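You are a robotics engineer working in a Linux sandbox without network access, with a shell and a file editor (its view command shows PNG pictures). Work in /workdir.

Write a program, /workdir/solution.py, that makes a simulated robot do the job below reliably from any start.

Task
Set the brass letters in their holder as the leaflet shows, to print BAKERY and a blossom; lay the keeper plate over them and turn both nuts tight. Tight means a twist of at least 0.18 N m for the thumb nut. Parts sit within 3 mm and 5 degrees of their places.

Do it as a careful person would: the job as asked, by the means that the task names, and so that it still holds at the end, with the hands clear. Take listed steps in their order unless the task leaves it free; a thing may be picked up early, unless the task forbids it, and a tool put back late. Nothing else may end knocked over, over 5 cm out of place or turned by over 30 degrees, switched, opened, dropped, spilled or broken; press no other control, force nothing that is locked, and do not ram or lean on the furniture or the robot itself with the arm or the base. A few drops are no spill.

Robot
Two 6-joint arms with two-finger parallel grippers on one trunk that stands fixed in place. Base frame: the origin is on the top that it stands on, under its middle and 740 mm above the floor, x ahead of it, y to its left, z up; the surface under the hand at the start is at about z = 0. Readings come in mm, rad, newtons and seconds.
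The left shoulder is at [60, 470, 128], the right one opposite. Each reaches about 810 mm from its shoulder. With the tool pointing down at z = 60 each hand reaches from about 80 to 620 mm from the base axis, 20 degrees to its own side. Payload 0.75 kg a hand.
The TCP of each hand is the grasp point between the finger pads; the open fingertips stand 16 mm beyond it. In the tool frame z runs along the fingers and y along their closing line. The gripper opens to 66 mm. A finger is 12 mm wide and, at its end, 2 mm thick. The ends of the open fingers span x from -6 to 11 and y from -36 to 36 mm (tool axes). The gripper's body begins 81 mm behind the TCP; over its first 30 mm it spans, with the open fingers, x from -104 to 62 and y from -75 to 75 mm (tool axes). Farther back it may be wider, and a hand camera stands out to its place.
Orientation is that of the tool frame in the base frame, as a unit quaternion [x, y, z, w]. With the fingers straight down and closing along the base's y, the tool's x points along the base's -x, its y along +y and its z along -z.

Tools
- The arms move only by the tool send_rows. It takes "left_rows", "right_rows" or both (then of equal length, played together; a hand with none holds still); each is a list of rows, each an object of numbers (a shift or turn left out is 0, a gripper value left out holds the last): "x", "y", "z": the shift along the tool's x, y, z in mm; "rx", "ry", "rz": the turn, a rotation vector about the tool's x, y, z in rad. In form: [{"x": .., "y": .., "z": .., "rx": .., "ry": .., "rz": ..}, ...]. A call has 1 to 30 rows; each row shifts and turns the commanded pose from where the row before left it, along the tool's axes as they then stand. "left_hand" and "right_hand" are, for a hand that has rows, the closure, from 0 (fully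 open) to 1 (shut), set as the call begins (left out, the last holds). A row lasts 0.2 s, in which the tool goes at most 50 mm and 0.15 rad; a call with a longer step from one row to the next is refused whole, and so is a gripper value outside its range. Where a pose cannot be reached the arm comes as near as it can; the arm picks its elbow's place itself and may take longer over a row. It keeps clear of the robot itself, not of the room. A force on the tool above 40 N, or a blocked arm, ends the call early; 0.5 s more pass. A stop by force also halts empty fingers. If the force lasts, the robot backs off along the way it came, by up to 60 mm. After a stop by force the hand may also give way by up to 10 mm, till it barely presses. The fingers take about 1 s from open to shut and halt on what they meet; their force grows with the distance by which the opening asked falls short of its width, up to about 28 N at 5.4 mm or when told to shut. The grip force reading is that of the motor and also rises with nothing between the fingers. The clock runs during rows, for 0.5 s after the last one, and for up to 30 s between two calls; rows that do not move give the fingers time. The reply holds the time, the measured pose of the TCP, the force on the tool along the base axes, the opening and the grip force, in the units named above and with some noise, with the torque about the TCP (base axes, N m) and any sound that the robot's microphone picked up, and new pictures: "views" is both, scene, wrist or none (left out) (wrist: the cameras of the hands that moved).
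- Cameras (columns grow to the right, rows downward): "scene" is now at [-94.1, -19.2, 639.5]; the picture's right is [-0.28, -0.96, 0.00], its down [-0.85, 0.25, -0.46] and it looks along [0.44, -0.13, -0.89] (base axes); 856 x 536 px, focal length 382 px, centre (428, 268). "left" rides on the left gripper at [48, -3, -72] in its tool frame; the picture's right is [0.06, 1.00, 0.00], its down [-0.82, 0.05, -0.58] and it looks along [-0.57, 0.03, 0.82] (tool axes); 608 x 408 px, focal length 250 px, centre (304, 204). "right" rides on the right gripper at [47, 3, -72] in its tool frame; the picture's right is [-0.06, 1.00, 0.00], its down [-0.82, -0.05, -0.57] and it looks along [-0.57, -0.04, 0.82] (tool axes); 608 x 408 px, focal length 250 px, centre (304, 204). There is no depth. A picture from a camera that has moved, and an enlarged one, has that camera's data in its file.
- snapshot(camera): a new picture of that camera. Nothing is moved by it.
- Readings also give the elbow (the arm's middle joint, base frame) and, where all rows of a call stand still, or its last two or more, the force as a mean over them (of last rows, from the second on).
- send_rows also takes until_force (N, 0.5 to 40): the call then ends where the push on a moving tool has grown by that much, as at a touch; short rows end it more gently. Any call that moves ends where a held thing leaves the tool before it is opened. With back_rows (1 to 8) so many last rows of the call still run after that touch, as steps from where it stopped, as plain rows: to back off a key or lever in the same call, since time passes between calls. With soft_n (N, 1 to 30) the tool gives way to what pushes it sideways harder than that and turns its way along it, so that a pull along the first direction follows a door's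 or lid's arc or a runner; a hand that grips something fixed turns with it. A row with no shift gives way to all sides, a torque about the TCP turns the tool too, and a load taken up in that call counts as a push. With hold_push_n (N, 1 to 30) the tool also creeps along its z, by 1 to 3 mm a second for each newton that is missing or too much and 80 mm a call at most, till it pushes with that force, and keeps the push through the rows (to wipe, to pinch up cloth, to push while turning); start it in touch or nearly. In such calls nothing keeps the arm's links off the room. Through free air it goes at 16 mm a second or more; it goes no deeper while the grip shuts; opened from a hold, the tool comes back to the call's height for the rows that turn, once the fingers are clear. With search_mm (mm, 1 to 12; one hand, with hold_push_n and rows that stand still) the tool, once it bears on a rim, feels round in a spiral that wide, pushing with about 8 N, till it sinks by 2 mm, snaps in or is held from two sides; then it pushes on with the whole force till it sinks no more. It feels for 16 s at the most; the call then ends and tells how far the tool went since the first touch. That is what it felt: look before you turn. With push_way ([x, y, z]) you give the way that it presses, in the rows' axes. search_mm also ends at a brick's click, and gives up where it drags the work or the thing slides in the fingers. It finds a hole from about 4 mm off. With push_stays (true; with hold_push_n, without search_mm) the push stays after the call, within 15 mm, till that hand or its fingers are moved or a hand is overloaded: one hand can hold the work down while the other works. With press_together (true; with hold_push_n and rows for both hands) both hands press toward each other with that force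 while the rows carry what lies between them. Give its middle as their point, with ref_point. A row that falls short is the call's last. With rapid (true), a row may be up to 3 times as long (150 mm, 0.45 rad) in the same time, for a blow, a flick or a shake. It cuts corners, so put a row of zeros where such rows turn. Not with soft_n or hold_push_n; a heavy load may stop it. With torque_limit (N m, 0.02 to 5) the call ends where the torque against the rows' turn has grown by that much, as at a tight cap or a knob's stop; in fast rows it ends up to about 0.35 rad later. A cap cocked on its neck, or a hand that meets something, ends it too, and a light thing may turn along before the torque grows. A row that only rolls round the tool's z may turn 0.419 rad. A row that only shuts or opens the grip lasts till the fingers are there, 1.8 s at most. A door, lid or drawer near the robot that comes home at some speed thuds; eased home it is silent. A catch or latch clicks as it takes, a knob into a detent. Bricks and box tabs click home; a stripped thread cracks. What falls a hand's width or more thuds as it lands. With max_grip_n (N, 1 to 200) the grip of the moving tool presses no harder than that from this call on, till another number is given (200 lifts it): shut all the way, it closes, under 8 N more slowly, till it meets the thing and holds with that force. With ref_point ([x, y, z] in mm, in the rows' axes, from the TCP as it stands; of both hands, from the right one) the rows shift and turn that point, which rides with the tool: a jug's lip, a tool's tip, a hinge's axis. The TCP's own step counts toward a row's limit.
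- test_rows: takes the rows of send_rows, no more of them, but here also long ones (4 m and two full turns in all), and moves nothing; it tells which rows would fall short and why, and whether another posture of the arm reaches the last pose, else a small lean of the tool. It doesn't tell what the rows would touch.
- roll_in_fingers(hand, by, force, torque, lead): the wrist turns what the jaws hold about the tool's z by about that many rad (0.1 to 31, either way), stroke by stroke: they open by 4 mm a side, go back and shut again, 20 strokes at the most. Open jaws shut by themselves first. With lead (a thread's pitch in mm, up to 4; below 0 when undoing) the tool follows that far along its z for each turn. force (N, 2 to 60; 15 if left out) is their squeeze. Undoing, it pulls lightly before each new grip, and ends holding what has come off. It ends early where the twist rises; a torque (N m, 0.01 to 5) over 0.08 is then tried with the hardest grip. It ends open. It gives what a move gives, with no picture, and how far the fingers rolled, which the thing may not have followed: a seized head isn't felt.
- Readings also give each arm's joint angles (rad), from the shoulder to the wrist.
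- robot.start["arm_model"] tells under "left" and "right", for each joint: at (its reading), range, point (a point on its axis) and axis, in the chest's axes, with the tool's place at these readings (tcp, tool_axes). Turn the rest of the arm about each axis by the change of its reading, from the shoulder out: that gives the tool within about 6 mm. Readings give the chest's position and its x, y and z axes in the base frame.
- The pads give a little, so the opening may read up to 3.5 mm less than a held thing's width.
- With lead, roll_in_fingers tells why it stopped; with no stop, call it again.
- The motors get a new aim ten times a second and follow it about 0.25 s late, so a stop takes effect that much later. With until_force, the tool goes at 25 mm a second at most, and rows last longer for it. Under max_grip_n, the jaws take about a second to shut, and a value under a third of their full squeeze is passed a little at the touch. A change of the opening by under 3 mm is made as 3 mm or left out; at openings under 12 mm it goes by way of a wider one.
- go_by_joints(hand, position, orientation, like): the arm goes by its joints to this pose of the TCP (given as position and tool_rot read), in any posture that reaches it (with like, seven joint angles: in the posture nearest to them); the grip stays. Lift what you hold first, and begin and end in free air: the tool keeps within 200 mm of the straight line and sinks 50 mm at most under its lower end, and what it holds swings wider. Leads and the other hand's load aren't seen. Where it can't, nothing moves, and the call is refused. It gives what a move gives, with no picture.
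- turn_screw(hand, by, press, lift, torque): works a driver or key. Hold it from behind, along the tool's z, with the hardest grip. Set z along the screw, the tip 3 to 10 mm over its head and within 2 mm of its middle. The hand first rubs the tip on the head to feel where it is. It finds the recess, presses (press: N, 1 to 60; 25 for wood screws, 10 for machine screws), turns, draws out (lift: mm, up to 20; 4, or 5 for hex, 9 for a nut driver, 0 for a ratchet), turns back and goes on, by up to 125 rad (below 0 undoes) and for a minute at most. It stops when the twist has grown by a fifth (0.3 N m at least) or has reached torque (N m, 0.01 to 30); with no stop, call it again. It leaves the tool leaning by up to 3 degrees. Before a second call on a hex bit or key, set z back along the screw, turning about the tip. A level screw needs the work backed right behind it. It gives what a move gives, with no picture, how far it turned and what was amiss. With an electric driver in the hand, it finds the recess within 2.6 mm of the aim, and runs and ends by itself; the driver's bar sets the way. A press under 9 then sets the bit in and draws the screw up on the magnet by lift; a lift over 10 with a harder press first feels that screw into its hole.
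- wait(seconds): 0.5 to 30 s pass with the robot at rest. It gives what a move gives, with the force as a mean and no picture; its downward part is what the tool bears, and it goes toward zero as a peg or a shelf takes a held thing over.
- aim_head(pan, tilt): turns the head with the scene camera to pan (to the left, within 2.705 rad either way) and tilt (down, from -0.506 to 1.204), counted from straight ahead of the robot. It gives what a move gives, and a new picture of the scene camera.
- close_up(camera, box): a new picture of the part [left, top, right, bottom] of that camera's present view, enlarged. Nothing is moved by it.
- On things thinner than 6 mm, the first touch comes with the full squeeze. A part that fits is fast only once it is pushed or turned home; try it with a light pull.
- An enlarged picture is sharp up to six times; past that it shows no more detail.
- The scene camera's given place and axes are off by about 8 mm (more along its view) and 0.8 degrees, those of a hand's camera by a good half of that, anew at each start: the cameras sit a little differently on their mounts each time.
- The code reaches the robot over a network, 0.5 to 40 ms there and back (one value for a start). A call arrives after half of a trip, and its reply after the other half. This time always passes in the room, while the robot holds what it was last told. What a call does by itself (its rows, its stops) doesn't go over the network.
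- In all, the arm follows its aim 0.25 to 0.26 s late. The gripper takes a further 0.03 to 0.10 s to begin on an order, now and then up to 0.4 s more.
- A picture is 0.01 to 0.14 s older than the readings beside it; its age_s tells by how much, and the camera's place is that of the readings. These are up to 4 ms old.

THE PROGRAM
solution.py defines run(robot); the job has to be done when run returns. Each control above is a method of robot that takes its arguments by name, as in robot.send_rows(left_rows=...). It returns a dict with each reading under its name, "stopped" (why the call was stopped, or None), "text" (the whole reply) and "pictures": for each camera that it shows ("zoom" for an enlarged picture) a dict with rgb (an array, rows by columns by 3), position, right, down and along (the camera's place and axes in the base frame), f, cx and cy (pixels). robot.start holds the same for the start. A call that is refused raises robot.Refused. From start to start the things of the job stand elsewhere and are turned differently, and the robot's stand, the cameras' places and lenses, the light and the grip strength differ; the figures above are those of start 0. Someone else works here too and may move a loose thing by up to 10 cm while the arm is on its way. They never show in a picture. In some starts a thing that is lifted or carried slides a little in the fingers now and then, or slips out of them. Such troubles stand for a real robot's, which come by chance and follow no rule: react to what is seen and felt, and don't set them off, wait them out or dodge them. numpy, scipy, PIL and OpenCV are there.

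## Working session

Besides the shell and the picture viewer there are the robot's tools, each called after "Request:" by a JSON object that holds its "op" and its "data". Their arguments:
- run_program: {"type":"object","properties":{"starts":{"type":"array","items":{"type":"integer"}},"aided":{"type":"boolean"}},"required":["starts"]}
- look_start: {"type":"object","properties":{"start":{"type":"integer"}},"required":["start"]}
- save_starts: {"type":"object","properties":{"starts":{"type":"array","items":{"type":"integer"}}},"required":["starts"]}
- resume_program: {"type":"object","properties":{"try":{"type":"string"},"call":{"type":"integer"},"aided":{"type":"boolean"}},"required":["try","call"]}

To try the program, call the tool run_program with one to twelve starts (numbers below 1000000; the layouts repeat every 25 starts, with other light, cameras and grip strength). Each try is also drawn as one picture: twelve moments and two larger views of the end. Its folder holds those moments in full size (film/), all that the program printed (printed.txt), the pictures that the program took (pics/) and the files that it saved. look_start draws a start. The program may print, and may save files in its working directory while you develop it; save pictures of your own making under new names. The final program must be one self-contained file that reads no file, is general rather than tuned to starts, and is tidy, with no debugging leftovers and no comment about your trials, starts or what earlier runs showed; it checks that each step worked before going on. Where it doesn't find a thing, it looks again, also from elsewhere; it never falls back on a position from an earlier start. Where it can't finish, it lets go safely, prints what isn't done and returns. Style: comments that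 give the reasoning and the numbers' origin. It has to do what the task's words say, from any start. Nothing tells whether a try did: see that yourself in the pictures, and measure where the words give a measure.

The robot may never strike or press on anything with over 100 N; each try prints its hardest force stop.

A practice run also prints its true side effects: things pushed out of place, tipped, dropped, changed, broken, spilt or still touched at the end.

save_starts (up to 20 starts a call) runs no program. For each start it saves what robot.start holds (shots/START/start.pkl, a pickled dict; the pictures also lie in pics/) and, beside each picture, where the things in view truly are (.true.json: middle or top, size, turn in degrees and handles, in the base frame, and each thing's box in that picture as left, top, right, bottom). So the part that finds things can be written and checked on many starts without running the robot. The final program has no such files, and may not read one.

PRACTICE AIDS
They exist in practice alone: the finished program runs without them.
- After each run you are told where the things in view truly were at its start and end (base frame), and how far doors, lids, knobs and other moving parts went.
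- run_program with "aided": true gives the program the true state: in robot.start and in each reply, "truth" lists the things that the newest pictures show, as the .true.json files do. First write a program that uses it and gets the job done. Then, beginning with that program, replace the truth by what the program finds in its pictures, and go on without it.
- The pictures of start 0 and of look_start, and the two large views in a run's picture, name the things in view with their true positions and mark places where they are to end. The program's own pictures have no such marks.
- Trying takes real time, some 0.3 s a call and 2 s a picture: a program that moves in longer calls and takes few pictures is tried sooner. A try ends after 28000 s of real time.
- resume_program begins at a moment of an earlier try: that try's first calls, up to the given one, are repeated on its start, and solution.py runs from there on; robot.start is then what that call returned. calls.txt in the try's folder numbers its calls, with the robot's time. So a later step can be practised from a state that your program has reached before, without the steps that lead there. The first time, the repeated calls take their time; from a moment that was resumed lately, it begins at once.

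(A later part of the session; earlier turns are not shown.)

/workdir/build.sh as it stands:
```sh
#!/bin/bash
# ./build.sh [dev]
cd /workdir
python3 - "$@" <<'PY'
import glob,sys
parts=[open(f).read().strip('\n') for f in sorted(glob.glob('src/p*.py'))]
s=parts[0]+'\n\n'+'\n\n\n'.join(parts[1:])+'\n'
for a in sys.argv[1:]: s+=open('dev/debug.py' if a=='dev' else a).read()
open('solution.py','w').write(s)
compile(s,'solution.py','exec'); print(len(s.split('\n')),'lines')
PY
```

Request:
{"op": "run_program", "data": {"starts": [123,125,126,127,128,129,130,131,132,133,134,135]}}

```text
start 123: the program ran to its end; ended at 1489 s after 880 calls; force stops 0; side effects: none; picture: runs/060_start123/film.png
truly, at the start (base frame, mm): letter b block middle [135.0, 202.0, 12.0], turned -130.0 degrees; letter a block middle [215.0, -425.0, 12.0], turned 4.0 degrees; letter k block middle [20.0, 272.0, 12.0], turned -117.0 degrees; letter e block middle [211.0, 304.0, 12.0], turned 141.0 degrees; letter r block middle [3.0, -109.0, 12.0], turned 171.0 degrees; letter y block middle [46.0, 180.0, 12.0], turned -167.0 degrees; blossom block middle [206.0, -280.0, 12.0], turned 131.0 degrees; keeper plate middle [225.0, 32.0, 17.0], turned -101.0 degrees; thumb nut middle [128.0, 140.0, 5.0], turned -20.0 degrees; thumb nut middle [257.0, -187.0, 5.0], turned 94.0 degrees; leaflet middle [439.0, -118.0, 133.0], turned -80.0 degrees; keeper rest middle [225.0, 32.0, 7.0], turned -101.0 degrees; type holder middle [110.0, -60.0, 20.0], turned -90.0 degrees; letter p block middle [20.0, 130.0, 12.0], turned -86.0 degrees; gold foil reel middle [510.0, -390.0, 50.0], turned 90.0 degrees
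truly, at the end (base frame, mm): letter b block middle [109.0, -121.0, 26.0], turned -90.0 degrees; letter a block middle [109.0, -102.0, 26.0], turned -90.0 degrees; letter k block middle [109.0, -81.0, 26.0], turned -90.0 degrees; letter e block middle [109.0, -62.0, 26.0], turned -90.0 degrees; letter r block middle [109.0, -43.0, 26.0], turned -90.0 degrees; letter y block middle [109.0, -23.0, 26.0], turned -90.0 degrees; blossom block middle [109.0, -4.0, 26.0], turned 90.0 degrees; keeper plate middle [110.0, -61.0, 24.0], turned -90.0 degrees; thumb nut middle [109.0, 42.0, 32.0], turned 5.0 degrees; thumb nut middle [109.0, -163.0, 32.0], turned 76.0 degrees; silver foil reel middle [490.0, -470.0, 30.0], turned 90.0 degrees; gold foil reel middle [510.0, -390.0, 50.0], turned 90.0 degrees; cake slice blank right side middle [168.0, 692.0, 1.0], turned to -0.0 degrees (shut 90.0, open 0.0); letter f block middle [30.0, -330.0, 12.0], turned -85.0 degrees; cake slice blank right ear middle [59.0, 660.0, 1.0], turned to -0.0 degrees (shut 107.0, open 0.0); brown slice lid middle [257.0, -759.0, 16.0], turned -170.0 degrees
truly, parts that move: cake slice blank right side turns from 90 (shut) to 0 (open) degrees: -0 at the start, -0 to -0 on the way, -0 at the end; cake slice blank right ear turns from 107 (shut) to 0 (open) degrees: -0 at the start, -0 to -0 on the way, -0 at the end
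Trying again: the B is not where it was.
Trying again: the right arm stopped in row 4 (right hand): the held thing left the tool.
Done.

start 125: the program ran to its end; ended at 1199 s after 689 calls; force stops 0; side effects: none; picture: runs/060_start125/film.png
truly, at the start (base frame, mm): letter b block middle [324.0, 171.0, 12.0], turned 20.0 degrees; letter a block middle [-9.0, -131.0, 12.0], turned 118.0 degrees; letter k block middle [179.0, 214.0, 12.0], turned -90.0 degrees; letter e block middle [277.0, 20.0, 12.0], turned -103.0 degrees; letter r block middle [223.0, -477.0, 12.0], turned 126.0 degrees; letter y block middle [154.0, 119.0, 12.0], turned -99.0 degrees; blossom block middle [201.0, -341.0, 12.0], turned -2.0 degrees; keeper plate middle [255.0, -193.0, 17.0], turned -91.0 degrees; thumb nut middle [101.0, 333.0, 5.0], turned 2.0 degrees; thumb nut middle [288.0, -357.0, 5.0], turned 45.0 degrees; leaflet middle [478.0, -164.0, 133.0], turned -102.0 degrees; keeper rest middle [255.0, -193.0, 7.0], turned -91.0 degrees; type holder middle [160.0, -110.0, 20.0], turned -90.0 degrees; letter p block middle [70.0, 80.0, 12.0], turned -86.0 degrees; letter f block middle [80.0, -380.0, 12.0], turned -85.0 degrees; gold foil reel middle [560.0, -440.0, 50.0], turned 90.0 degrees
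truly, at the end (base frame, mm): letter b block middle [159.0, -171.0, 26.0], turned -90.0 degrees; letter a block middle [159.0, -152.0, 26.0], turned -90.0 degrees; letter k block middle [159.0, -131.0, 26.0], turned -90.0 degrees; letter e block middle [159.0, -112.0, 26.0], turned -90.0 degrees; letter r block middle [159.0, -93.0, 26.0], turned -90.0 degrees; letter y block middle [159.0, -74.0, 26.0], turned -90.0 degrees; blossom block middle [159.0, -53.0, 26.0], turned -90.0 degrees; keeper plate middle [159.0, -112.0, 24.0], turned -90.0 degrees; thumb nut middle [159.0, -8.0, 32.0], turned -151.0 degrees; thumb nut middle [159.0, -213.0, 32.0], turned -19.0 degrees; cake slice blank right side middle [218.0, 642.0, 1.0], turned to -0.0 degrees (shut 90.0, open 0.0); letter f block middle [80.0, -380.0, 12.0], turned -85.0 degrees; cake slice blank right ear middle [109.0, 610.0, 1.0], turned to -0.0 degrees (shut 107.0, open 0.0); cake slice blank middle [208.0, 700.0, 1.0], turned -90.0 degrees; silver foil reel middle [540.0, -520.0, 30.0], turned 90.0 degrees; gold foil reel middle [560.0, -440.0, 50.0], turned 90.0 degrees
truly, parts that move: cake slice blank right side turns from 90 (shut) to 0 (open) degrees: -0 at the start, -0 to -0 on the way, -0 at the end; cake slice blank right ear turns from 107 (shut) to 0 (open) degrees: -0 at the start, -0 to -0 on the way, -0 at the end
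Done.

start 126: the program ran to its end; ended at 1170 s after 671 calls; force stops 0; side effects: none; picture: runs/060_start126/film.png
truly, at the start (base frame, mm): letter b block middle [1.0, 225.0, 12.0], turned 58.0 degrees; letter a block middle [2.0, -267.0, 12.0], turned -73.0 degrees; letter k block middle [346.0, -64.0, 12.0], turned 157.0 degrees; letter e block middle [350.0, 97.0, 12.0], turned 94.0 degrees; letter r block middle [164.0, -327.0, 12.0], turned -45.0 degrees; letter y block middle [123.0, 190.0, 12.0], turned 86.0 degrees; blossom block middle [275.0, -309.0, 12.0], turned 35.0 degrees; keeper plate middle [274.0, -88.0, 17.0], turned -81.0 degrees; thumb nut middle [151.0, 353.0, 5.0], turned -163.0 degrees; thumb nut middle [71.0, -137.0, 5.0], turned -128.0 degrees; leaflet middle [508.0, -93.0, 133.0], turned -93.0 degrees; keeper rest middle [274.0, -88.0, 7.0], turned -81.0 degrees; type holder middle [160.0, -110.0, 20.0], turned -90.0 degrees; letter p block middle [70.0, 80.0, 12.0], turned -86.0 degrees; gold foil reel middle [560.0, -440.0, 50.0], turned 90.0 degrees; letter f block middle [80.0, -380.0, 12.0], turned -85.0 degrees
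truly, at the end (base frame, mm): letter b block middle [159.0, -171.0, 26.0], turned -90.0 degrees; letter a block middle [159.0, -152.0, 26.0], turned -90.0 degrees; letter k block middle [159.0, -131.0, 26.0], turned -90.0 degrees; letter e block middle [159.0, -112.0, 26.0], turned -90.0 degrees; letter r block middle [159.0, -93.0, 26.0], turned -90.0 degrees; letter y block middle [159.0, -74.0, 26.0], turned -90.0 degrees; blossom block middle [159.0, -54.0, 26.0], turned 90.0 degrees; keeper plate middle [159.0, -111.0, 24.0], turned -90.0 degrees; thumb nut middle [159.0, -8.0, 32.0], turned 26.0 degrees; thumb nut middle [159.0, -213.0, 32.0], turned -154.0 degrees; cake slice blank right side middle [218.0, 642.0, 1.0], turned to -0.0 degrees (shut 90.0, open 0.0); letter f block middle [80.0, -380.0, 12.0], turned -85.0 degrees; cake slice blank right ear middle [109.0, 610.0, 1.0], turned to -0.0 degrees (shut 107.0, open 0.0); cake slice blank middle [208.0, 700.0, 1.0], turned -90.0 degrees; silver foil reel middle [540.0, -520.0, 30.0], turned 90.0 degrees; gold foil reel middle [560.0, -440.0, 50.0], turned 90.0 degrees
truly, parts that move: cake slice blank right side turns from 90 (shut) to 0 (open) degrees: -0 at the start, -0 to -0 on the way, -0 at the end; cake slice blank right ear turns from 107 (shut) to 0 (open) degrees: -0 at the start, -0 to -0 on the way, -0 at the end
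Trying again: the A is not where it was.
Done.

start 127: the program ran to its end; ended at 1242 s after 732 calls; force stops 0; side effects: none; picture: runs/060_start127/film.png
truly, at the start (base frame, mm): letter b block middle [241.0, 126.0, 12.0], turned -2.0 degrees; letter a block middle [179.0, -396.0, 12.0], turned -142.0 degrees; letter k block middle [120.0, 334.0, 12.0], turned 33.0 degrees; letter e block middle [249.0, 241.0, 12.0], turned -108.0 degrees; letter r block middle [66.0, -225.0, 12.0], turned 12.0 degrees; letter y block middle [214.0, -103.0, 12.0], turned 172.0 degrees; blossom block middle [3.0, -160.0, 12.0], turned -106.0 degrees; keeper plate middle [274.0, -112.0, 17.0], turned -92.0 degrees; thumb nut middle [22.0, 83.0, 5.0], turned -46.0 degrees; thumb nut middle [111.0, -299.0, 5.0], turned -143.0 degrees; leaflet middle [441.0, -177.0, 133.0], turned -83.0 degrees; keeper rest middle [274.0, -112.0, 7.0], turned -92.0 degrees; type holder middle [160.0, -110.0, 20.0], turned -90.0 degrees; letter p block middle [70.0, 80.0, 12.0], turned -86.0 degrees; letter f block middle [80.0, -380.0, 12.0], turned -85.0 degrees; gold foil reel middle [560.0, -440.0, 50.0], turned 90.0 degrees
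truly, at the end (base frame, mm): letter b block middle [159.0, -170.0, 26.0], turned -90.0 degrees; letter a block middle [159.0, -152.0, 26.0], turned -90.0 degrees; letter k block middle [159.0, -131.0, 26.0], turned -90.0 degrees; letter e block middle [159.0, -112.0, 26.0], turned -90.0 degrees; letter r block middle [159.0, -93.0, 26.0], turned -90.0 degrees; letter y block middle [159.0, -73.0, 26.0], turned -90.0 degrees; blossom block middle [159.0, -53.0, 26.0], turned -90.0 degrees; keeper plate middle [159.0, -110.0, 24.0], turned -90.0 degrees; thumb nut middle [160.0, -8.0, 32.0], turned 86.0 degrees; thumb nut middle [159.0, -213.0, 32.0], turned -165.0 degrees; cake slice blank right side middle [218.0, 642.0, 1.0], turned to -0.0 degrees (shut 90.0, open 0.0); letter f block middle [80.0, -380.0, 12.0], turned -85.0 degrees; cake slice blank right ear middle [109.0, 610.0, 1.0], turned to -0.0 degrees (shut 107.0, open 0.0); cake slice blank middle [208.0, 700.0, 1.0], turned -90.0 degrees; silver foil reel middle [540.0, -520.0, 30.0], turned 90.0 degrees; gold foil reel middle [560.0, -440.0, 50.0], turned 90.0 degrees
truly, parts that move: cake slice blank right side turns from 90 (shut) to 0 (open) degrees: -0 at the start, -0 to -0 on the way, -0 at the end; cake slice blank right ear turns from 107 (shut) to 0 (open) degrees: -0 at the start, -0 to -0 on the way, -0 at the end
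Done.

start 128: the program ran to its end; ended at 1311 s after 734 calls; force stops 0; side effects: none; picture: runs/060_start128/film.png
truly, at the start (base frame, mm): letter b block middle [119.0, 116.0, 12.0], turned 108.0 degrees; letter a block middle [3.0, -226.0, 12.0], turned 71.0 degrees; letter k block middle [22.0, 157.0, 12.0], turned 43.0 degrees; letter e block middle [-11.0, 82.0, 12.0], turned -155.0 degrees; letter r block middle [327.0, -312.0, 12.0], turned -68.0 degrees; letter y block middle [172.0, 279.0, 12.0], turned -60.0 degrees; blossom block middle [29.0, -117.0, 12.0], turned -109.0 degrees; keeper plate middle [278.0, -21.0, 17.0], turned -74.0 degrees; thumb nut middle [241.0, 178.0, 5.0], turned -80.0 degrees; thumb nut middle [245.0, -207.0, 5.0], turned -68.0 degrees; leaflet middle [490.0, -179.0, 133.0], turned -84.0 degrees; keeper rest middle [278.0, -21.0, 7.0], turned -74.0 degrees; type holder middle [160.0, -110.0, 20.0], turned -90.0 degrees; letter p block middle [70.0, 80.0, 12.0], turned -86.0 degrees; gold foil reel middle [560.0, -440.0, 50.0], turned 90.0 degrees; letter f block middle [80.0, -380.0, 12.0], turned -85.0 degrees
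truly, at the end (base frame, mm): letter b block middle [159.0, -171.0, 26.0], turned -90.0 degrees; letter a block middle [159.0, -152.0, 26.0], turned -90.0 degrees; letter k block middle [159.0, -131.0, 26.0], turned -90.0 degrees; letter e block middle [159.0, -112.0, 26.0], turned -90.0 degrees; letter r block middle [159.0, -93.0, 26.0], turned -90.0 degrees; letter y block middle [159.0, -73.0, 26.0], turned -90.0 degrees; blossom block middle [159.0, -54.0, 26.0], turned 90.0 degrees; keeper plate middle [159.0, -110.0, 24.0], turned -90.0 degrees; thumb nut middle [160.0, -8.0, 32.0], turned 0.0 degrees; thumb nut middle [159.0, -213.0, 32.0], turned -87.0 degrees; cake slice blank right side middle [217.0, 643.0, 1.0], turned to -0.0 degrees (shut 90.0, open 0.0); letter f block middle [80.0, -380.0, 12.0], turned -85.0 degrees; cake slice blank right ear middle [109.0, 610.0, 1.0], turned to -0.0 degrees (shut 107.0, open 0.0); silver foil reel middle [540.0, -520.0, 30.0], turned 90.0 degrees; gold foil reel middle [560.0, -440.0, 50.0], turned 90.0 degrees; leaflet middle [508.0, 700.0, 133.0], turned -90.0 degrees
truly, parts that move: cake slice blank right side turns from 90 (shut) to 0 (open) degrees: -0 at the start, -0 to -0 on the way, -0 at the end; cake slice blank right ear turns from 107 (shut) to 0 (open) degrees: -0 at the start, -0 to -0 on the way, -0 at the end
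Done.

start 129: the program ran to its end; ended at 1341 s after 778 calls; force stops 0; side effects: none; picture: runs/060_start129/film.png
truly, at the start (base frame, mm): letter b block middle [64.0, 183.0, 12.0], turned 141.0 degrees; letter a block middle [285.0, -376.0, 12.0], turned -165.0 degrees; letter k block middle [6.0, 84.0, 12.0], turned 52.0 degrees; letter e block middle [-66.0, 266.0, 12.0], turned 14.0 degrees; letter r block middle [208.0, -307.0, 12.0], turned 176.0 degrees; letter y block middle [232.0, 182.0, 12.0], turned 156.0 degrees; blossom block middle [46.0, -255.0, 12.0], turned -167.0 degrees; keeper plate middle [225.0, -60.0, 17.0], turned -90.0 degrees; thumb nut middle [187.0, 93.0, 5.0], turned -57.0 degrees; thumb nut middle [285.0, -46.0, 5.0], turned -77.0 degrees; leaflet middle [458.0, 750.0, 133.0], turned -90.0 degrees; gold foil reel middle [510.0, -390.0, 50.0], turned 90.0 degrees; silver foil reel middle [490.0, -470.0, 30.0], turned 90.0 degrees; letter f block middle [30.0, -330.0, 12.0], turned -85.0 degrees; leaflet middle [440.0, -61.0, 133.0], turned -96.0 degrees; keeper rest middle [225.0, -60.0, 7.0], turned -90.0 degrees
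truly, at the end (base frame, mm): letter b block middle [109.0, -121.0, 26.0], turned -90.0 degrees; letter a block middle [109.0, -102.0, 26.0], turned -90.0 degrees; letter k block middle [109.0, -81.0, 26.0], turned -90.0 degrees; letter e block middle [109.0, -62.0, 26.0], turned -90.0 degrees; letter r block middle [109.0, -43.0, 26.0], turned -90.0 degrees; letter y block middle [109.0, -23.0, 26.0], turned -90.0 degrees; blossom block middle [109.0, -4.0, 26.0], turned -90.0 degrees; keeper plate middle [109.0, -61.0, 24.0], turned -90.0 degrees; thumb nut middle [109.0, 42.0, 32.0], turned 74.0 degrees; thumb nut middle [109.0, -163.0, 32.0], turned -96.0 degrees; silver foil reel middle [490.0, -470.0, 30.0], turned 90.0 degrees; gold foil reel middle [510.0, -390.0, 50.0], turned 90.0 degrees; cake slice blank right side middle [167.0, 693.0, 1.0], turned to -0.0 degrees (shut 90.0, open 0.0); letter f block middle [30.0, -330.0, 12.0], turned -85.0 degrees; cake slice blank right ear middle [59.0, 660.0, 1.0], turned to -0.0 degrees (shut 107.0, open 0.0); brown slice lid middle [257.0, -759.0, 16.0], turned -170.0 degrees
truly, parts that move: cake slice blank right side turns from 90 (shut) to 0 (open) degrees: -0 at the start, -0 to -0 on the way, -0 at the end; cake slice blank right ear turns from 107 (shut) to 0 (open) degrees: -0 at the start, -0 to -0 on the way, -0 at the end
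Trying again: the right arm stopped in row 4 (right hand): the held thing left the tool.
Done.

start 130: the program ran to its end; ended at 1358 s after 828 calls; force stops 0; side effects: none; picture: runs/060_start130/film.png
truly, at the start (base frame, mm): letter b block middle [75.0, 175.0, 12.0], turned -163.0 degrees; letter a block middle [0.0, -235.0, 12.0], turned 19.0 degrees; letter k block middle [107.0, 62.0, 12.0], turned 84.0 degrees; letter e block middle [-27.0, 105.0, 12.0], turned -88.0 degrees; letter r block middle [193.0, -278.0, 12.0], turned 33.0 degrees; letter y block middle [172.0, 98.0, 12.0], turned 98.0 degrees; blossom block middle [188.0, -493.0, 12.0], turned -161.0 degrees; keeper plate middle [214.0, -118.0, 17.0], turned -86.0 degrees; thumb nut middle [96.0, 124.0, 5.0], turned 81.0 degrees; thumb nut middle [147.0, -338.0, 5.0], turned -3.0 degrees; leaflet middle [458.0, 700.0, 133.0], turned -90.0 degrees; gold foil reel middle [510.0, -440.0, 50.0], turned 90.0 degrees; silver foil reel middle [490.0, -520.0, 30.0], turned 90.0 degrees; letter f block middle [30.0, -380.0, 12.0], turned -85.0 degrees; leaflet middle [414.0, -66.0, 133.0], turned -80.0 degrees; keeper rest middle [214.0, -118.0, 7.0], turned -86.0 degrees
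truly, at the end (base frame, mm): letter b block middle [109.0, -170.0, 26.0], turned -90.0 degrees; letter a block middle [109.0, -152.0, 26.0], turned -90.0 degrees; letter k block middle [109.0, -131.0, 26.0], turned -90.0 degrees; letter e block middle [109.0, -112.0, 26.0], turned -90.0 degrees; letter r block middle [109.0, -93.0, 26.0], turned -90.0 degrees; letter y block middle [109.0, -73.0, 26.0], turned -90.0 degrees; blossom block middle [109.0, -53.0, 26.0], turned -90.0 degrees; keeper plate middle [109.0, -111.0, 24.0], turned -90.0 degrees; thumb nut middle [109.0, -8.0, 32.0], turned 111.0 degrees; thumb nut middle [109.0, -213.0, 32.0], turned -8.0 degrees; silver foil reel middle [490.0, -520.0, 30.0], turned 90.0 degrees; gold foil reel middle [510.0, -440.0, 50.0], turned 90.0 degrees; cake slice blank right side middle [167.0, 643.0, 1.0], turned to -0.0 degrees (shut 90.0, open 0.0); letter f block middle [30.0, -380.0, 12.0], turned -85.0 degrees; leaflet middle [458.0, 700.0, 133.0], turned -90.0 degrees; cake slice blank right ear middle [59.0, 610.0, 1.0], turned to -0.0 degrees (shut 107.0, open 0.0)
truly, parts that move: cake slice blank right side turns from 90 (shut) to 0 (open) degrees: -0 at the start, -0 to -0 on the way, -0 at the end; cake slice blank right ear turns from 107 (shut) to 0 (open) degrees: -0 at the start, -0 to -0 on the way, -0 at the end
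Trying again: the right arm stopped in row 4 (right hand): the held thing left the tool.
Done.

start 131: the program ran to its end; ended at 1689 s after 1000 calls; force stops 0; side effects: none; picture: runs/060_start131/film.png
truly, at the start (base frame, mm): letter b block middle [21.0, 147.0, 12.0], turned 145.0 degrees; letter a block middle [59.0, -72.0, 12.0], turned -52.0 degrees; letter k block middle [213.0, 218.0, 12.0], turned 68.0 degrees; letter e block middle [124.0, 173.0, 12.0], turned 76.0 degrees; letter r block middle [26.0, -320.0, 12.0], turned 119.0 degrees; letter y block middle [213.0, 141.0, 12.0], turned -152.0 degrees; blossom block middle [37.0, -198.0, 12.0], turned 68.0 degrees; keeper plate middle [312.0, -34.0, 17.0], turned -87.0 degrees; thumb nut middle [47.0, 247.0, 5.0], turned 72.0 degrees; thumb nut middle [275.0, -208.0, 5.0], turned -80.0 degrees; leaflet middle [500.0, -21.0, 133.0], turned -84.0 degrees; keeper rest middle [312.0, -34.0, 7.0], turned -87.0 degrees; type holder middle [160.0, -60.0, 20.0], turned -90.0 degrees; letter p block middle [70.0, 130.0, 12.0], turned -86.0 degrees; gold foil reel middle [560.0, -390.0, 50.0], turned 90.0 degrees; letter f block middle [80.0, -330.0, 12.0], turned -85.0 degrees
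truly, at the end (base frame, mm): letter b block middle [159.0, -121.0, 26.0], turned -90.0 degrees; letter a block middle [159.0, -102.0, 26.0], turned -90.0 degrees; letter k block middle [159.0, -81.0, 26.0], turned -90.0 degrees; letter e block middle [159.0, -62.0, 26.0], turned -90.0 degrees; letter r block middle [159.0, -43.0, 26.0], turned -90.0 degrees; letter y block middle [159.0, -23.0, 26.0], turned -90.0 degrees; blossom block middle [159.0, -3.0, 26.0], turned 90.0 degrees; keeper plate middle [159.0, -60.0, 24.0], turned -90.0 degrees; thumb nut middle [159.0, 42.0, 32.0], turned 180.0 degrees; thumb nut middle [159.0, -163.0, 32.0], turned -94.0 degrees; letter f block middle [80.0, -330.0, 12.0], turned -85.0 degrees; cake slice blank right side middle [218.0, 692.0, 1.0], turned to -0.0 degrees (shut 90.0, open 0.0); cake slice blank right ear middle [109.0, 660.0, 1.0], turned to -0.0 degrees (shut 107.0, open 0.0); silver foil reel middle [540.0, -470.0, 30.0], turned 90.0 degrees; gold foil reel middle [560.0, -390.0, 50.0], turned 90.0 degrees; brown slice lid middle [307.0, -759.0, 16.0], turned -170.0 degrees
truly, parts that move: cake slice blank right side turns from 90 (shut) to 0 (open) degrees: -0 at the start, -0 to -0 on the way, -0 at the end; cake slice blank right ear turns from 107 (shut) to 0 (open) degrees: -0 at the start, -0 to -0 on the way, -0 at the end
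Trying again: the right arm stopped in row 10 (right hand): the held thing left the tool.
Trying again: the Y is not where it was.
Trying again: the right arm stopped in row 8 (right hand): the held thing left the tool.
Done.

start 132: the program ran to its end; ended at 1550 s after 896 calls; force stops 0; side effects: none; picture: runs/060_start132/film.png
truly, at the start (base frame, mm): letter b block middle [284.0, 133.0, 12.0], turned 86.0 degrees; letter a block middle [358.0, -19.0, 12.0], turned 96.0 degrees; letter k block middle [177.0, 197.0, 12.0], turned 127.0 degrees; letter e block middle [11.0, 351.0, 12.0], turned -39.0 degrees; letter r block middle [163.0, -370.0, 12.0], turned 108.0 degrees; letter y block middle [83.0, 275.0, 12.0], turned 125.0 degrees; blossom block middle [298.0, -262.0, 12.0], turned -82.0 degrees; keeper plate middle [275.0, -95.0, 17.0], turned -85.0 degrees; thumb nut middle [58.0, 202.0, 5.0], turned -28.0 degrees; thumb nut middle [73.0, -54.0, 5.0], turned 20.0 degrees; keeper rest middle [275.0, -95.0, 7.0], turned -85.0 degrees; leaflet middle [497.0, -58.0, 133.0], turned -93.0 degrees; type holder middle [160.0, -60.0, 20.0], turned -90.0 degrees; letter p block middle [70.0, 130.0, 12.0], turned -86.0 degrees; letter f block middle [80.0, -330.0, 12.0], turned -85.0 degrees; gold foil reel middle [560.0, -390.0, 50.0], turned 90.0 degrees
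truly, at the end (base frame, mm): letter b block middle [159.0, -121.0, 26.0], turned -90.0 degrees; letter a block middle [159.0, -102.0, 26.0], turned -90.0 degrees; letter k block middle [159.0, -81.0, 26.0], turned -90.0 degrees; letter e block middle [159.0, -62.0, 26.0], turned -90.0 degrees; letter r block middle [159.0, -43.0, 26.0], turned -90.0 degrees; letter y block middle [159.0, -24.0, 26.0], turned -90.0 degrees; blossom block middle [159.0, -4.0, 26.0], turned -90.0 degrees; keeper plate middle [159.0, -61.0, 24.0], turned -90.0 degrees; thumb nut middle [160.0, 42.0, 32.0], turned 31.0 degrees; thumb nut middle [159.0, -163.0, 32.0], turned 162.0 degrees; letter f block middle [80.0, -330.0, 12.0], turned -85.0 degrees; cake slice blank right side middle [218.0, 692.0, 1.0], turned to -0.0 degrees (shut 90.0, open 0.0); cake slice blank right ear middle [109.0, 660.0, 1.0], turned to -0.0 degrees (shut 107.0, open 0.0); silver foil reel middle [540.0, -470.0, 30.0], turned 90.0 degrees; gold foil reel middle [560.0, -390.0, 50.0], turned 90.0 degrees; brown slice lid middle [307.0, -759.0, 16.0], turned -170.0 degrees
truly, parts that move: cake slice blank right side turns from 90 (shut) to 0 (open) degrees: -0 at the start, -0 to -0 on the way, -0 at the end; cake slice blank right ear turns from 107 (shut) to 0 (open) degrees: -0 at the start, -0 to -0 on the way, -0 at the end
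Done.

start 133: the program ran to its end; ended at 1605 s after 934 calls; force stops 0; side effects: none; picture: runs/060_start133/film.png
truly, at the start (base frame, mm): letter b block middle [6.0, 199.0, 12.0], turned -26.0 degrees; letter a block middle [-27.0, -233.0, 12.0], turned 0.0 degrees; letter k block middle [251.0, 42.0, 12.0], turned 180.0 degrees; letter e block middle [227.0, 244.0, 12.0], turned -10.0 degrees; letter r block middle [170.0, -297.0, 12.0], turned 51.0 degrees; letter y block middle [242.0, 169.0, 12.0], turned 131.0 degrees; blossom block middle [78.0, -256.0, 12.0], turned 145.0 degrees; keeper plate middle [227.0, -110.0, 17.0], turned -75.0 degrees; thumb nut middle [136.0, 148.0, 5.0], turned 50.0 degrees; thumb nut middle [234.0, -320.0, 5.0], turned 157.0 degrees; leaflet middle [437.0, -57.0, 133.0], turned -83.0 degrees; keeper rest middle [227.0, -110.0, 7.0], turned -75.0 degrees; type holder middle [110.0, -60.0, 20.0], turned -90.0 degrees; gold foil reel middle [510.0, -390.0, 50.0], turned 90.0 degrees; letter p block middle [20.0, 130.0, 12.0], turned -86.0 degrees; letter f block middle [30.0, -330.0, 12.0], turned -85.0 degrees
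truly, at the end (base frame, mm): letter b block middle [109.0, -121.0, 26.0], turned -90.0 degrees; letter a block middle [109.0, -102.0, 26.0], turned -90.0 degrees; letter k block middle [109.0, -81.0, 26.0], turned -90.0 degrees; letter e block middle [109.0, -62.0, 26.0], turned -90.0 degrees; letter r block middle [110.0, -43.0, 26.0], turned -90.0 degrees; letter y block middle [110.0, -23.0, 26.0], turned -90.0 degrees; blossom block middle [110.0, -3.0, 26.0], turned 90.0 degrees; keeper plate middle [109.0, -60.0, 24.0], turned -90.0 degrees; thumb nut middle [110.0, 42.0, 32.0], turned 149.0 degrees; thumb nut middle [109.0, -163.0, 32.0], turned 136.0 degrees; silver foil reel middle [490.0, -470.0, 30.0], turned 90.0 degrees; gold foil reel middle [510.0, -390.0, 50.0], turned 90.0 degrees; cake slice blank right side middle [167.0, 693.0, 1.0], turned to -0.0 degrees (shut 90.0, open 0.0); letter f block middle [30.0, -330.0, 12.0], turned -85.0 degrees; brown slice lid middle [257.0, -759.0, 16.0], turned -170.0 degrees; cake slice blank right ear middle [59.0, 660.0, 1.0], turned to -0.0 degrees (shut 107.0, open 0.0)
truly, parts that move: cake slice blank right side turns from 90 (shut) to 0 (open) degrees: -0 at the start, -0 to -0 on the way, -0 at the end; cake slice blank right ear turns from 107 (shut) to 0 (open) degrees: -0 at the start, -0 to -0 on the way, -0 at the end
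Trying again: the nut doesn't get tight.
Done.

start 134: the program ran to its end; ended at 1321 s after 767 calls; force stops 0; side effects: none; picture: runs/060_start134/film.png
truly, at the start (base frame, mm): letter b block middle [132.0, 169.0, 12.0], turned 21.0 degrees; letter a block middle [347.0, -191.0, 12.0], turned 24.0 degrees; letter k block middle [247.0, 198.0, 12.0], turned 121.0 degrees; letter e block middle [190.0, 120.0, 12.0], turned -167.0 degrees; letter r block middle [118.0, -284.0, 12.0], turned 173.0 degrees; letter y block middle [35.0, 222.0, 12.0], turned -95.0 degrees; blossom block middle [142.0, -241.0, 12.0], turned 80.0 degrees; keeper plate middle [264.0, -96.0, 17.0], turned -85.0 degrees; thumb nut middle [289.0, 97.0, 5.0], turned -28.0 degrees; thumb nut middle [302.0, -424.0, 5.0], turned -38.0 degrees; leaflet middle [523.0, -24.0, 133.0], turned -91.0 degrees; keeper rest middle [264.0, -96.0, 7.0], turned -85.0 degrees; type holder middle [160.0, -60.0, 20.0], turned -90.0 degrees; letter p block middle [70.0, 130.0, 12.0], turned -86.0 degrees; letter f block middle [80.0, -330.0, 12.0], turned -85.0 degrees; gold foil reel middle [560.0, -390.0, 50.0], turned 90.0 degrees
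truly, at the end (base frame, mm): letter b block middle [159.0, -121.0, 26.0], turned -90.0 degrees; letter a block middle [159.0, -102.0, 26.0], turned -90.0 degrees; letter k block middle [159.0, -81.0, 26.0], turned -90.0 degrees; letter e block middle [159.0, -62.0, 26.0], turned -90.0 degrees; letter r block middle [159.0, -43.0, 26.0], turned -90.0 degrees; letter y block middle [159.0, -23.0, 26.0], turned -90.0 degrees; blossom block middle [159.0, -4.0, 26.0], turned -90.0 degrees; keeper plate middle [159.0, -61.0, 24.0], turned -90.0 degrees; thumb nut middle [159.0, 42.0, 32.0], turned 46.0 degrees; thumb nut middle [159.0, -163.0, 32.0], turned -59.0 degrees; letter f block middle [80.0, -330.0, 12.0], turned -85.0 degrees; cake slice blank right side middle [217.0, 693.0, 1.0], turned to -0.0 degrees (shut 90.0, open 0.0); cake slice blank right ear middle [109.0, 660.0, 1.0], turned to -0.0 degrees (shut 107.0, open 0.0); silver foil reel middle [540.0, -470.0, 30.0], turned 90.0 degrees; gold foil reel middle [560.0, -390.0, 50.0], turned 90.0 degrees; brown slice lid middle [307.0, -759.0, 16.0], turned -170.0 degrees
truly, parts that move: cake slice blank right side turns from 90 (shut) to 0 (open) degrees: -0 at the start, -0 to -0 on the way, -0 at the end; cake slice blank right ear turns from 107 (shut) to 0 (open) degrees: -0 at the start, -0 to -0 on the way, -0 at the end
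Trying again: the K is not where it was.
Trying again: the right arm stopped in row 8 (right hand): the held thing left the tool.
Done.

start 135: the program ran to its end; ended at 1164 s after 658 calls; force stops 0; side effects: none; picture: runs/060_start135/film.png
truly, at the start (base frame, mm): letter b block middle [202.0, 290.0, 12.0], turned 10.0 degrees; letter a block middle [36.0, -158.0, 12.0], turned 11.0 degrees; letter k block middle [83.0, 206.0, 12.0], turned -45.0 degrees; letter e block middle [99.0, 160.0, 12.0], turned -87.0 degrees; letter r block middle [193.0, -299.0, 12.0], turned 141.0 degrees; letter y block middle [265.0, 132.0, 12.0], turned -110.0 degrees; blossom block middle [258.0, -272.0, 12.0], turned -15.0 degrees; keeper plate middle [293.0, -114.0, 17.0], turned -89.0 degrees; thumb nut middle [79.0, -49.0, 5.0], turned 31.0 degrees; thumb nut middle [18.0, -301.0, 5.0], turned -155.0 degrees; gold foil reel middle [560.0, -440.0, 50.0], turned 90.0 degrees; leaflet middle [473.0, -109.0, 133.0], turned -96.0 degrees; silver foil reel middle [540.0, -520.0, 30.0], turned 90.0 degrees; keeper rest middle [293.0, -114.0, 7.0], turned -89.0 degrees; type holder middle [160.0, -110.0, 20.0], turned -90.0 degrees; letter p block middle [70.0, 80.0, 12.0], turned -86.0 degrees
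truly, at the end (base frame, mm): letter b block middle [159.0, -171.0, 26.0], turned -90.0 degrees; letter a block middle [159.0, -152.0, 26.0], turned -90.0 degrees; letter k block middle [159.0, -131.0, 26.0], turned -90.0 degrees; letter e block middle [159.0, -112.0, 26.0], turned -90.0 degrees; letter r block middle [159.0, -93.0, 26.0], turned -90.0 degrees; letter y block middle [159.0, -74.0, 26.0], turned -90.0 degrees; blossom block middle [159.0, -54.0, 26.0], turned -90.0 degrees; keeper plate middle [158.0, -112.0, 24.0], turned -90.0 degrees; thumb nut middle [159.0, -8.0, 32.0], turned 178.0 degrees; thumb nut middle [159.0, -213.0, 32.0], turned -170.0 degrees; cake slice blank right side middle [218.0, 642.0, 1.0], turned to -0.0 degrees (shut 90.0, open 0.0); letter f block middle [80.0, -380.0, 12.0], turned -85.0 degrees; cake slice blank right ear middle [109.0, 610.0, 1.0], turned to -0.0 degrees (shut 107.0, open 0.0); cake slice blank middle [208.0, 700.0, 1.0], turned -90.0 degrees; silver foil reel middle [540.0, -520.0, 30.0], turned 90.0 degrees; gold foil reel middle [560.0, -440.0, 50.0], turned 90.0 degrees
truly, parts that move: cake slice blank right side turns from 90 (shut) to 0 (open) degrees: -0 at the start, -0 to -0 on the way, -0 at the end; cake slice blank right ear turns from 107 (shut) to 0 (open) degrees: -0 at the start, -0 to -0 on the way, -0 at the end
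Done.
```

```bash
cd /workdir; ls runs/060_start133/film runs/060_start133/pics | head -40; grep -n aim_head runs/060_start133/calls.txt | tail -8; grep -n -i "blossom\|petal" src/*.py | head -20
```

```text
runs/060_start133/film:
00_0s.png
01_58s.png
02_110s.png
03_208s.png
04_304s.png
05_464s.png
06_599s.png
07_690s.png
08_872s.png
09_1151s.png
10_1406s.png
11_1605s.png

runs/060_start133/pics:
000_left.json
000_left.png
000_right.json
000_right.png
000_scene.json
000_scene.png
001_left.json
001_left.png
002_right.json
002_right.png
006_zoom.json
006_zoom.png
010_zoom.json
010_zoom.png
011_scene.json
011_scene.png
012_zoom.json
012_zoom.png
013_zoom.json
013_zoom.png
015_zoom.json
015_zoom.png
016_zoom.json
016_zoom.png
017_zoom.json
399:399 607.6 s aim_head
433:433 654.6 s aim_head
540:540 907.6 s aim_head
570:570 955.5 s aim_head
637:637 1035.1 s aim_head
798:798 1331.7 s aim_head
864:864 1470.7 s aim_head
930:930 1602.2 s aim_head
src/p0_head.py:1:"""Set BAKERY and a blossom in the type holder, lay the keeper on, tighten both nuts.
src/p3_parts.py:163:BLOCKS["blossom"] = make_block("blossom", 20.2, [oval(1.69, 1.69, RELIEF)] + [
src/p3_parts.py:165:BLOCKS["blossom"].period = 180
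src/p3_parts.py:175:# upright and run from B on the right (the holder's +x) to the blossom on the left.
src/p3_parts.py:176:LINE = [BLOCKS[name] for name in ("B", "A", "K", "E", "R", "Y", "blossom")]
src/p4_scene.py:202:        # The blossom looks the same every 60 degrees; its block doesn't.
src/p4_scene.py:203:        spins = fan(60, 60) if part is BLOCKS["blossom"] else [0]
```

View /workdir/runs/060_start133/film.png

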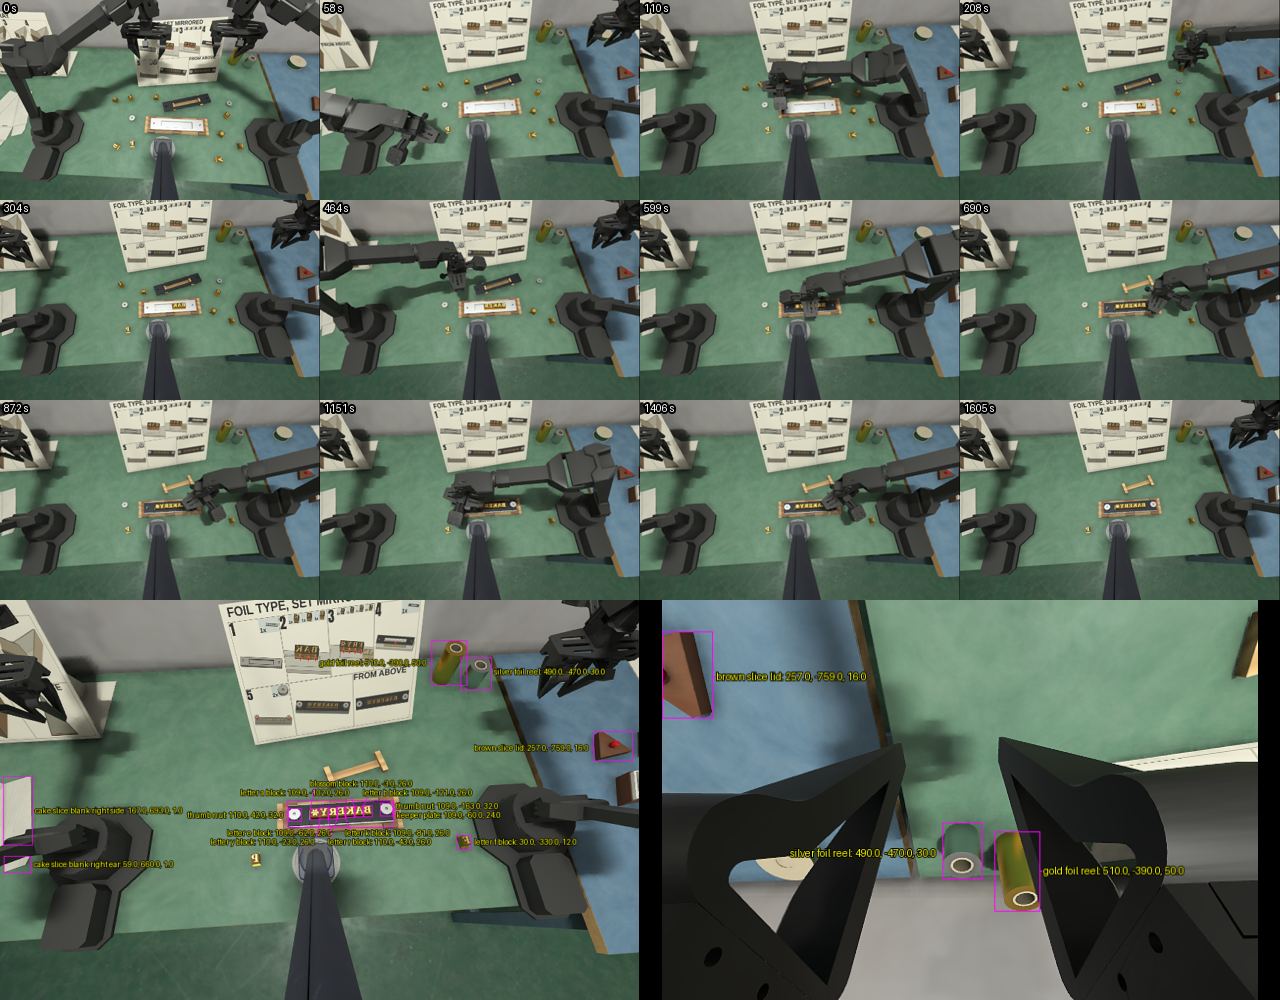

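```bash
cd /workdir && ./build.sh dev /tmp/x2.py
```

```text
1676 lines
```

Request:
{"op": "resume_program", "data": {"try": "060_start133", "call": 930, "aided": true}}

```text
start 133: the program ran to its end; ended at 1883 s after 231 calls; force stops 0; side effects: none; picture: runs/061_start133/film.png
truly, at the start (base frame, mm): letter b block middle [6.0, 199.0, 12.0], turned -26.0 degrees; letter a block middle [-27.0, -233.0, 12.0], turned 0.0 degrees; letter k block middle [251.0, 42.0, 12.0], turned 180.0 degrees; letter e block middle [227.0, 244.0, 12.0], turned -10.0 degrees; letter r block middle [170.0, -297.0, 12.0], turned 51.0 degrees; letter y block middle [242.0, 169.0, 12.0], turned 131.0 degrees; blossom block middle [78.0, -256.0, 12.0], turned 145.0 degrees; keeper plate middle [227.0, -110.0, 17.0], turned -75.0 degrees; thumb nut middle [136.0, 148.0, 5.0], turned 50.0 degrees; thumb nut middle [234.0, -320.0, 5.0], turned 157.0 degrees; leaflet middle [437.0, -57.0, 133.0], turned -83.0 degrees; keeper rest middle [227.0, -110.0, 7.0], turned -75.0 degrees; type holder middle [110.0, -60.0, 20.0], turned -90.0 degrees; gold foil reel middle [510.0, -390.0, 50.0], turned 90.0 degrees; letter p block middle [20.0, 130.0, 12.0], turned -86.0 degrees; letter f block middle [30.0, -330.0, 12.0], turned -85.0 degrees
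truly, at the end (base frame, mm): letter b block middle [109.0, -120.0, 26.0], turned -90.0 degrees; letter a block middle [109.0, -101.0, 26.0], turned -90.0 degrees; letter k block middle [109.0, -81.0, 26.0], turned -90.0 degrees; letter e block middle [109.0, -61.0, 26.0], turned -90.0 degrees; letter r block middle [109.0, -43.0, 26.0], turned -90.0 degrees; letter y block middle [109.0, -23.0, 26.0], turned -90.0 degrees; blossom block middle [109.0, -3.0, 26.0], turned 90.0 degrees; keeper plate middle [109.0, -60.0, 24.0], turned -90.0 degrees; thumb nut middle [109.0, 42.0, 32.0], turned 148.0 degrees; thumb nut middle [109.0, -163.0, 32.0], turned 137.0 degrees; silver foil reel middle [490.0, -470.0, 30.0], turned 90.0 degrees; gold foil reel middle [510.0, -390.0, 50.0], turned 90.0 degrees; cake slice blank right side middle [167.0, 693.0, 1.0], turned to -0.0 degrees (shut 90.0, open 0.0); letter f block middle [30.0, -330.0, 12.0], turned -85.0 degrees; cake slice blank right ear middle [59.0, 660.0, 1.0], turned to -0.0 degrees (shut 107.0, open 0.0); brown slice lid middle [257.0, -759.0, 16.0], turned -170.0 degrees
truly, parts that move: cake slice blank right side turns from 90 (shut) to 0 (open) degrees: -0 at the start, -0 to -0 on the way, -0 at the end; cake slice blank right ear turns from 107 (shut) to 0 (open) degrees: -0 at the start, -0 to -0 on the way, -0 at the end
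x 102.65 sweep 1.0112795674265156 -4.388720432573484 left at 136.0
 free 136:4 136:5 136:5 136:9 136:5 | 136:0 136:-5 136:-2 136:-7 136:-6
 grip 24.9 21.5
 undo 136:-9 136:-6 136:-11 136:-24 137:-39 137:-29 137:-27 137:-25 137:-23 137:-12 137:-17 137:-8 137:-13 137:-19 137:-27 137:-31 138:-25 138:-21 138:-19 138:-18 138:-16 138:-21 138:-13 138:-14 138:-21 138:-31 139:-34 139:-19 139:-23 139:-21 139.0
 redo 139:17 139:12 139:13 139:6 139:13 139:19 139:30 139:30 139:33 138:28 138:23 138:24 138:21 138:20 138:16 138:12 138:14 138:9 138:15 138:19 138:29 138:38 138:31 138:30 138:25 137:15 137:18 137:16 137:12 137:9 137:8 137:14 137:20 137:24 137:31 137:19 137:22 137:22 137:15 137:11 137:17 137:14 137:6 137:12 137:8 137:17 137:20 137:31 136:32 136:26 136.0
x -102.65 sweep -0.3260857282628402 -4.326085728262839 left at 149.0
 free 149:7 149:4 149:1 149:11 149:9 | 149:-7 149:-5 149:-9 149:-8 149:-8
 grip 24.6 20.8
 undo 149:-25 152:-23 155:-18 158:-20 161:-14 164:-16 167:-10 169:-12 172:-9 175:-7 178:-7 -179:-8 -176:-8 -174:-9 -171:-9 -168:-9 -165:-9 -162:-8 -159:-11 -156:-12 -154:-8 -150:-10 -148:-5 -145:-10 -142:-12 -139:-10 -136:-9 -133:-7 -130:-10 -127:-9 -127.0
 redo -129:6 -131:12 -133:6 -136:4 -138:7 -140:9 -142:5 -144:7 -147:10 -149:4 -151:7 -153:7 -156:6 -158:8 -160:8 -162:4 -164:11 -167:9 -169:8 -171:3 -173:7 -176:9 -178:6 -180:10 178:11 176:10 173:10 171:13 169:10 167:10 165:16 163:17 161:19 159:19 157:20 155:22 154:26 152:27 151:31 150:34 149:23 149:24 149:18 149:19 148:21 148:16 148:15 148:8 148:13 148:-4 148.0
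```

```bash
cd /workdir && ./build.sh && cmp solution.py /tmp/clean_056.py && echo same
```

```text
1564 lines
same
```

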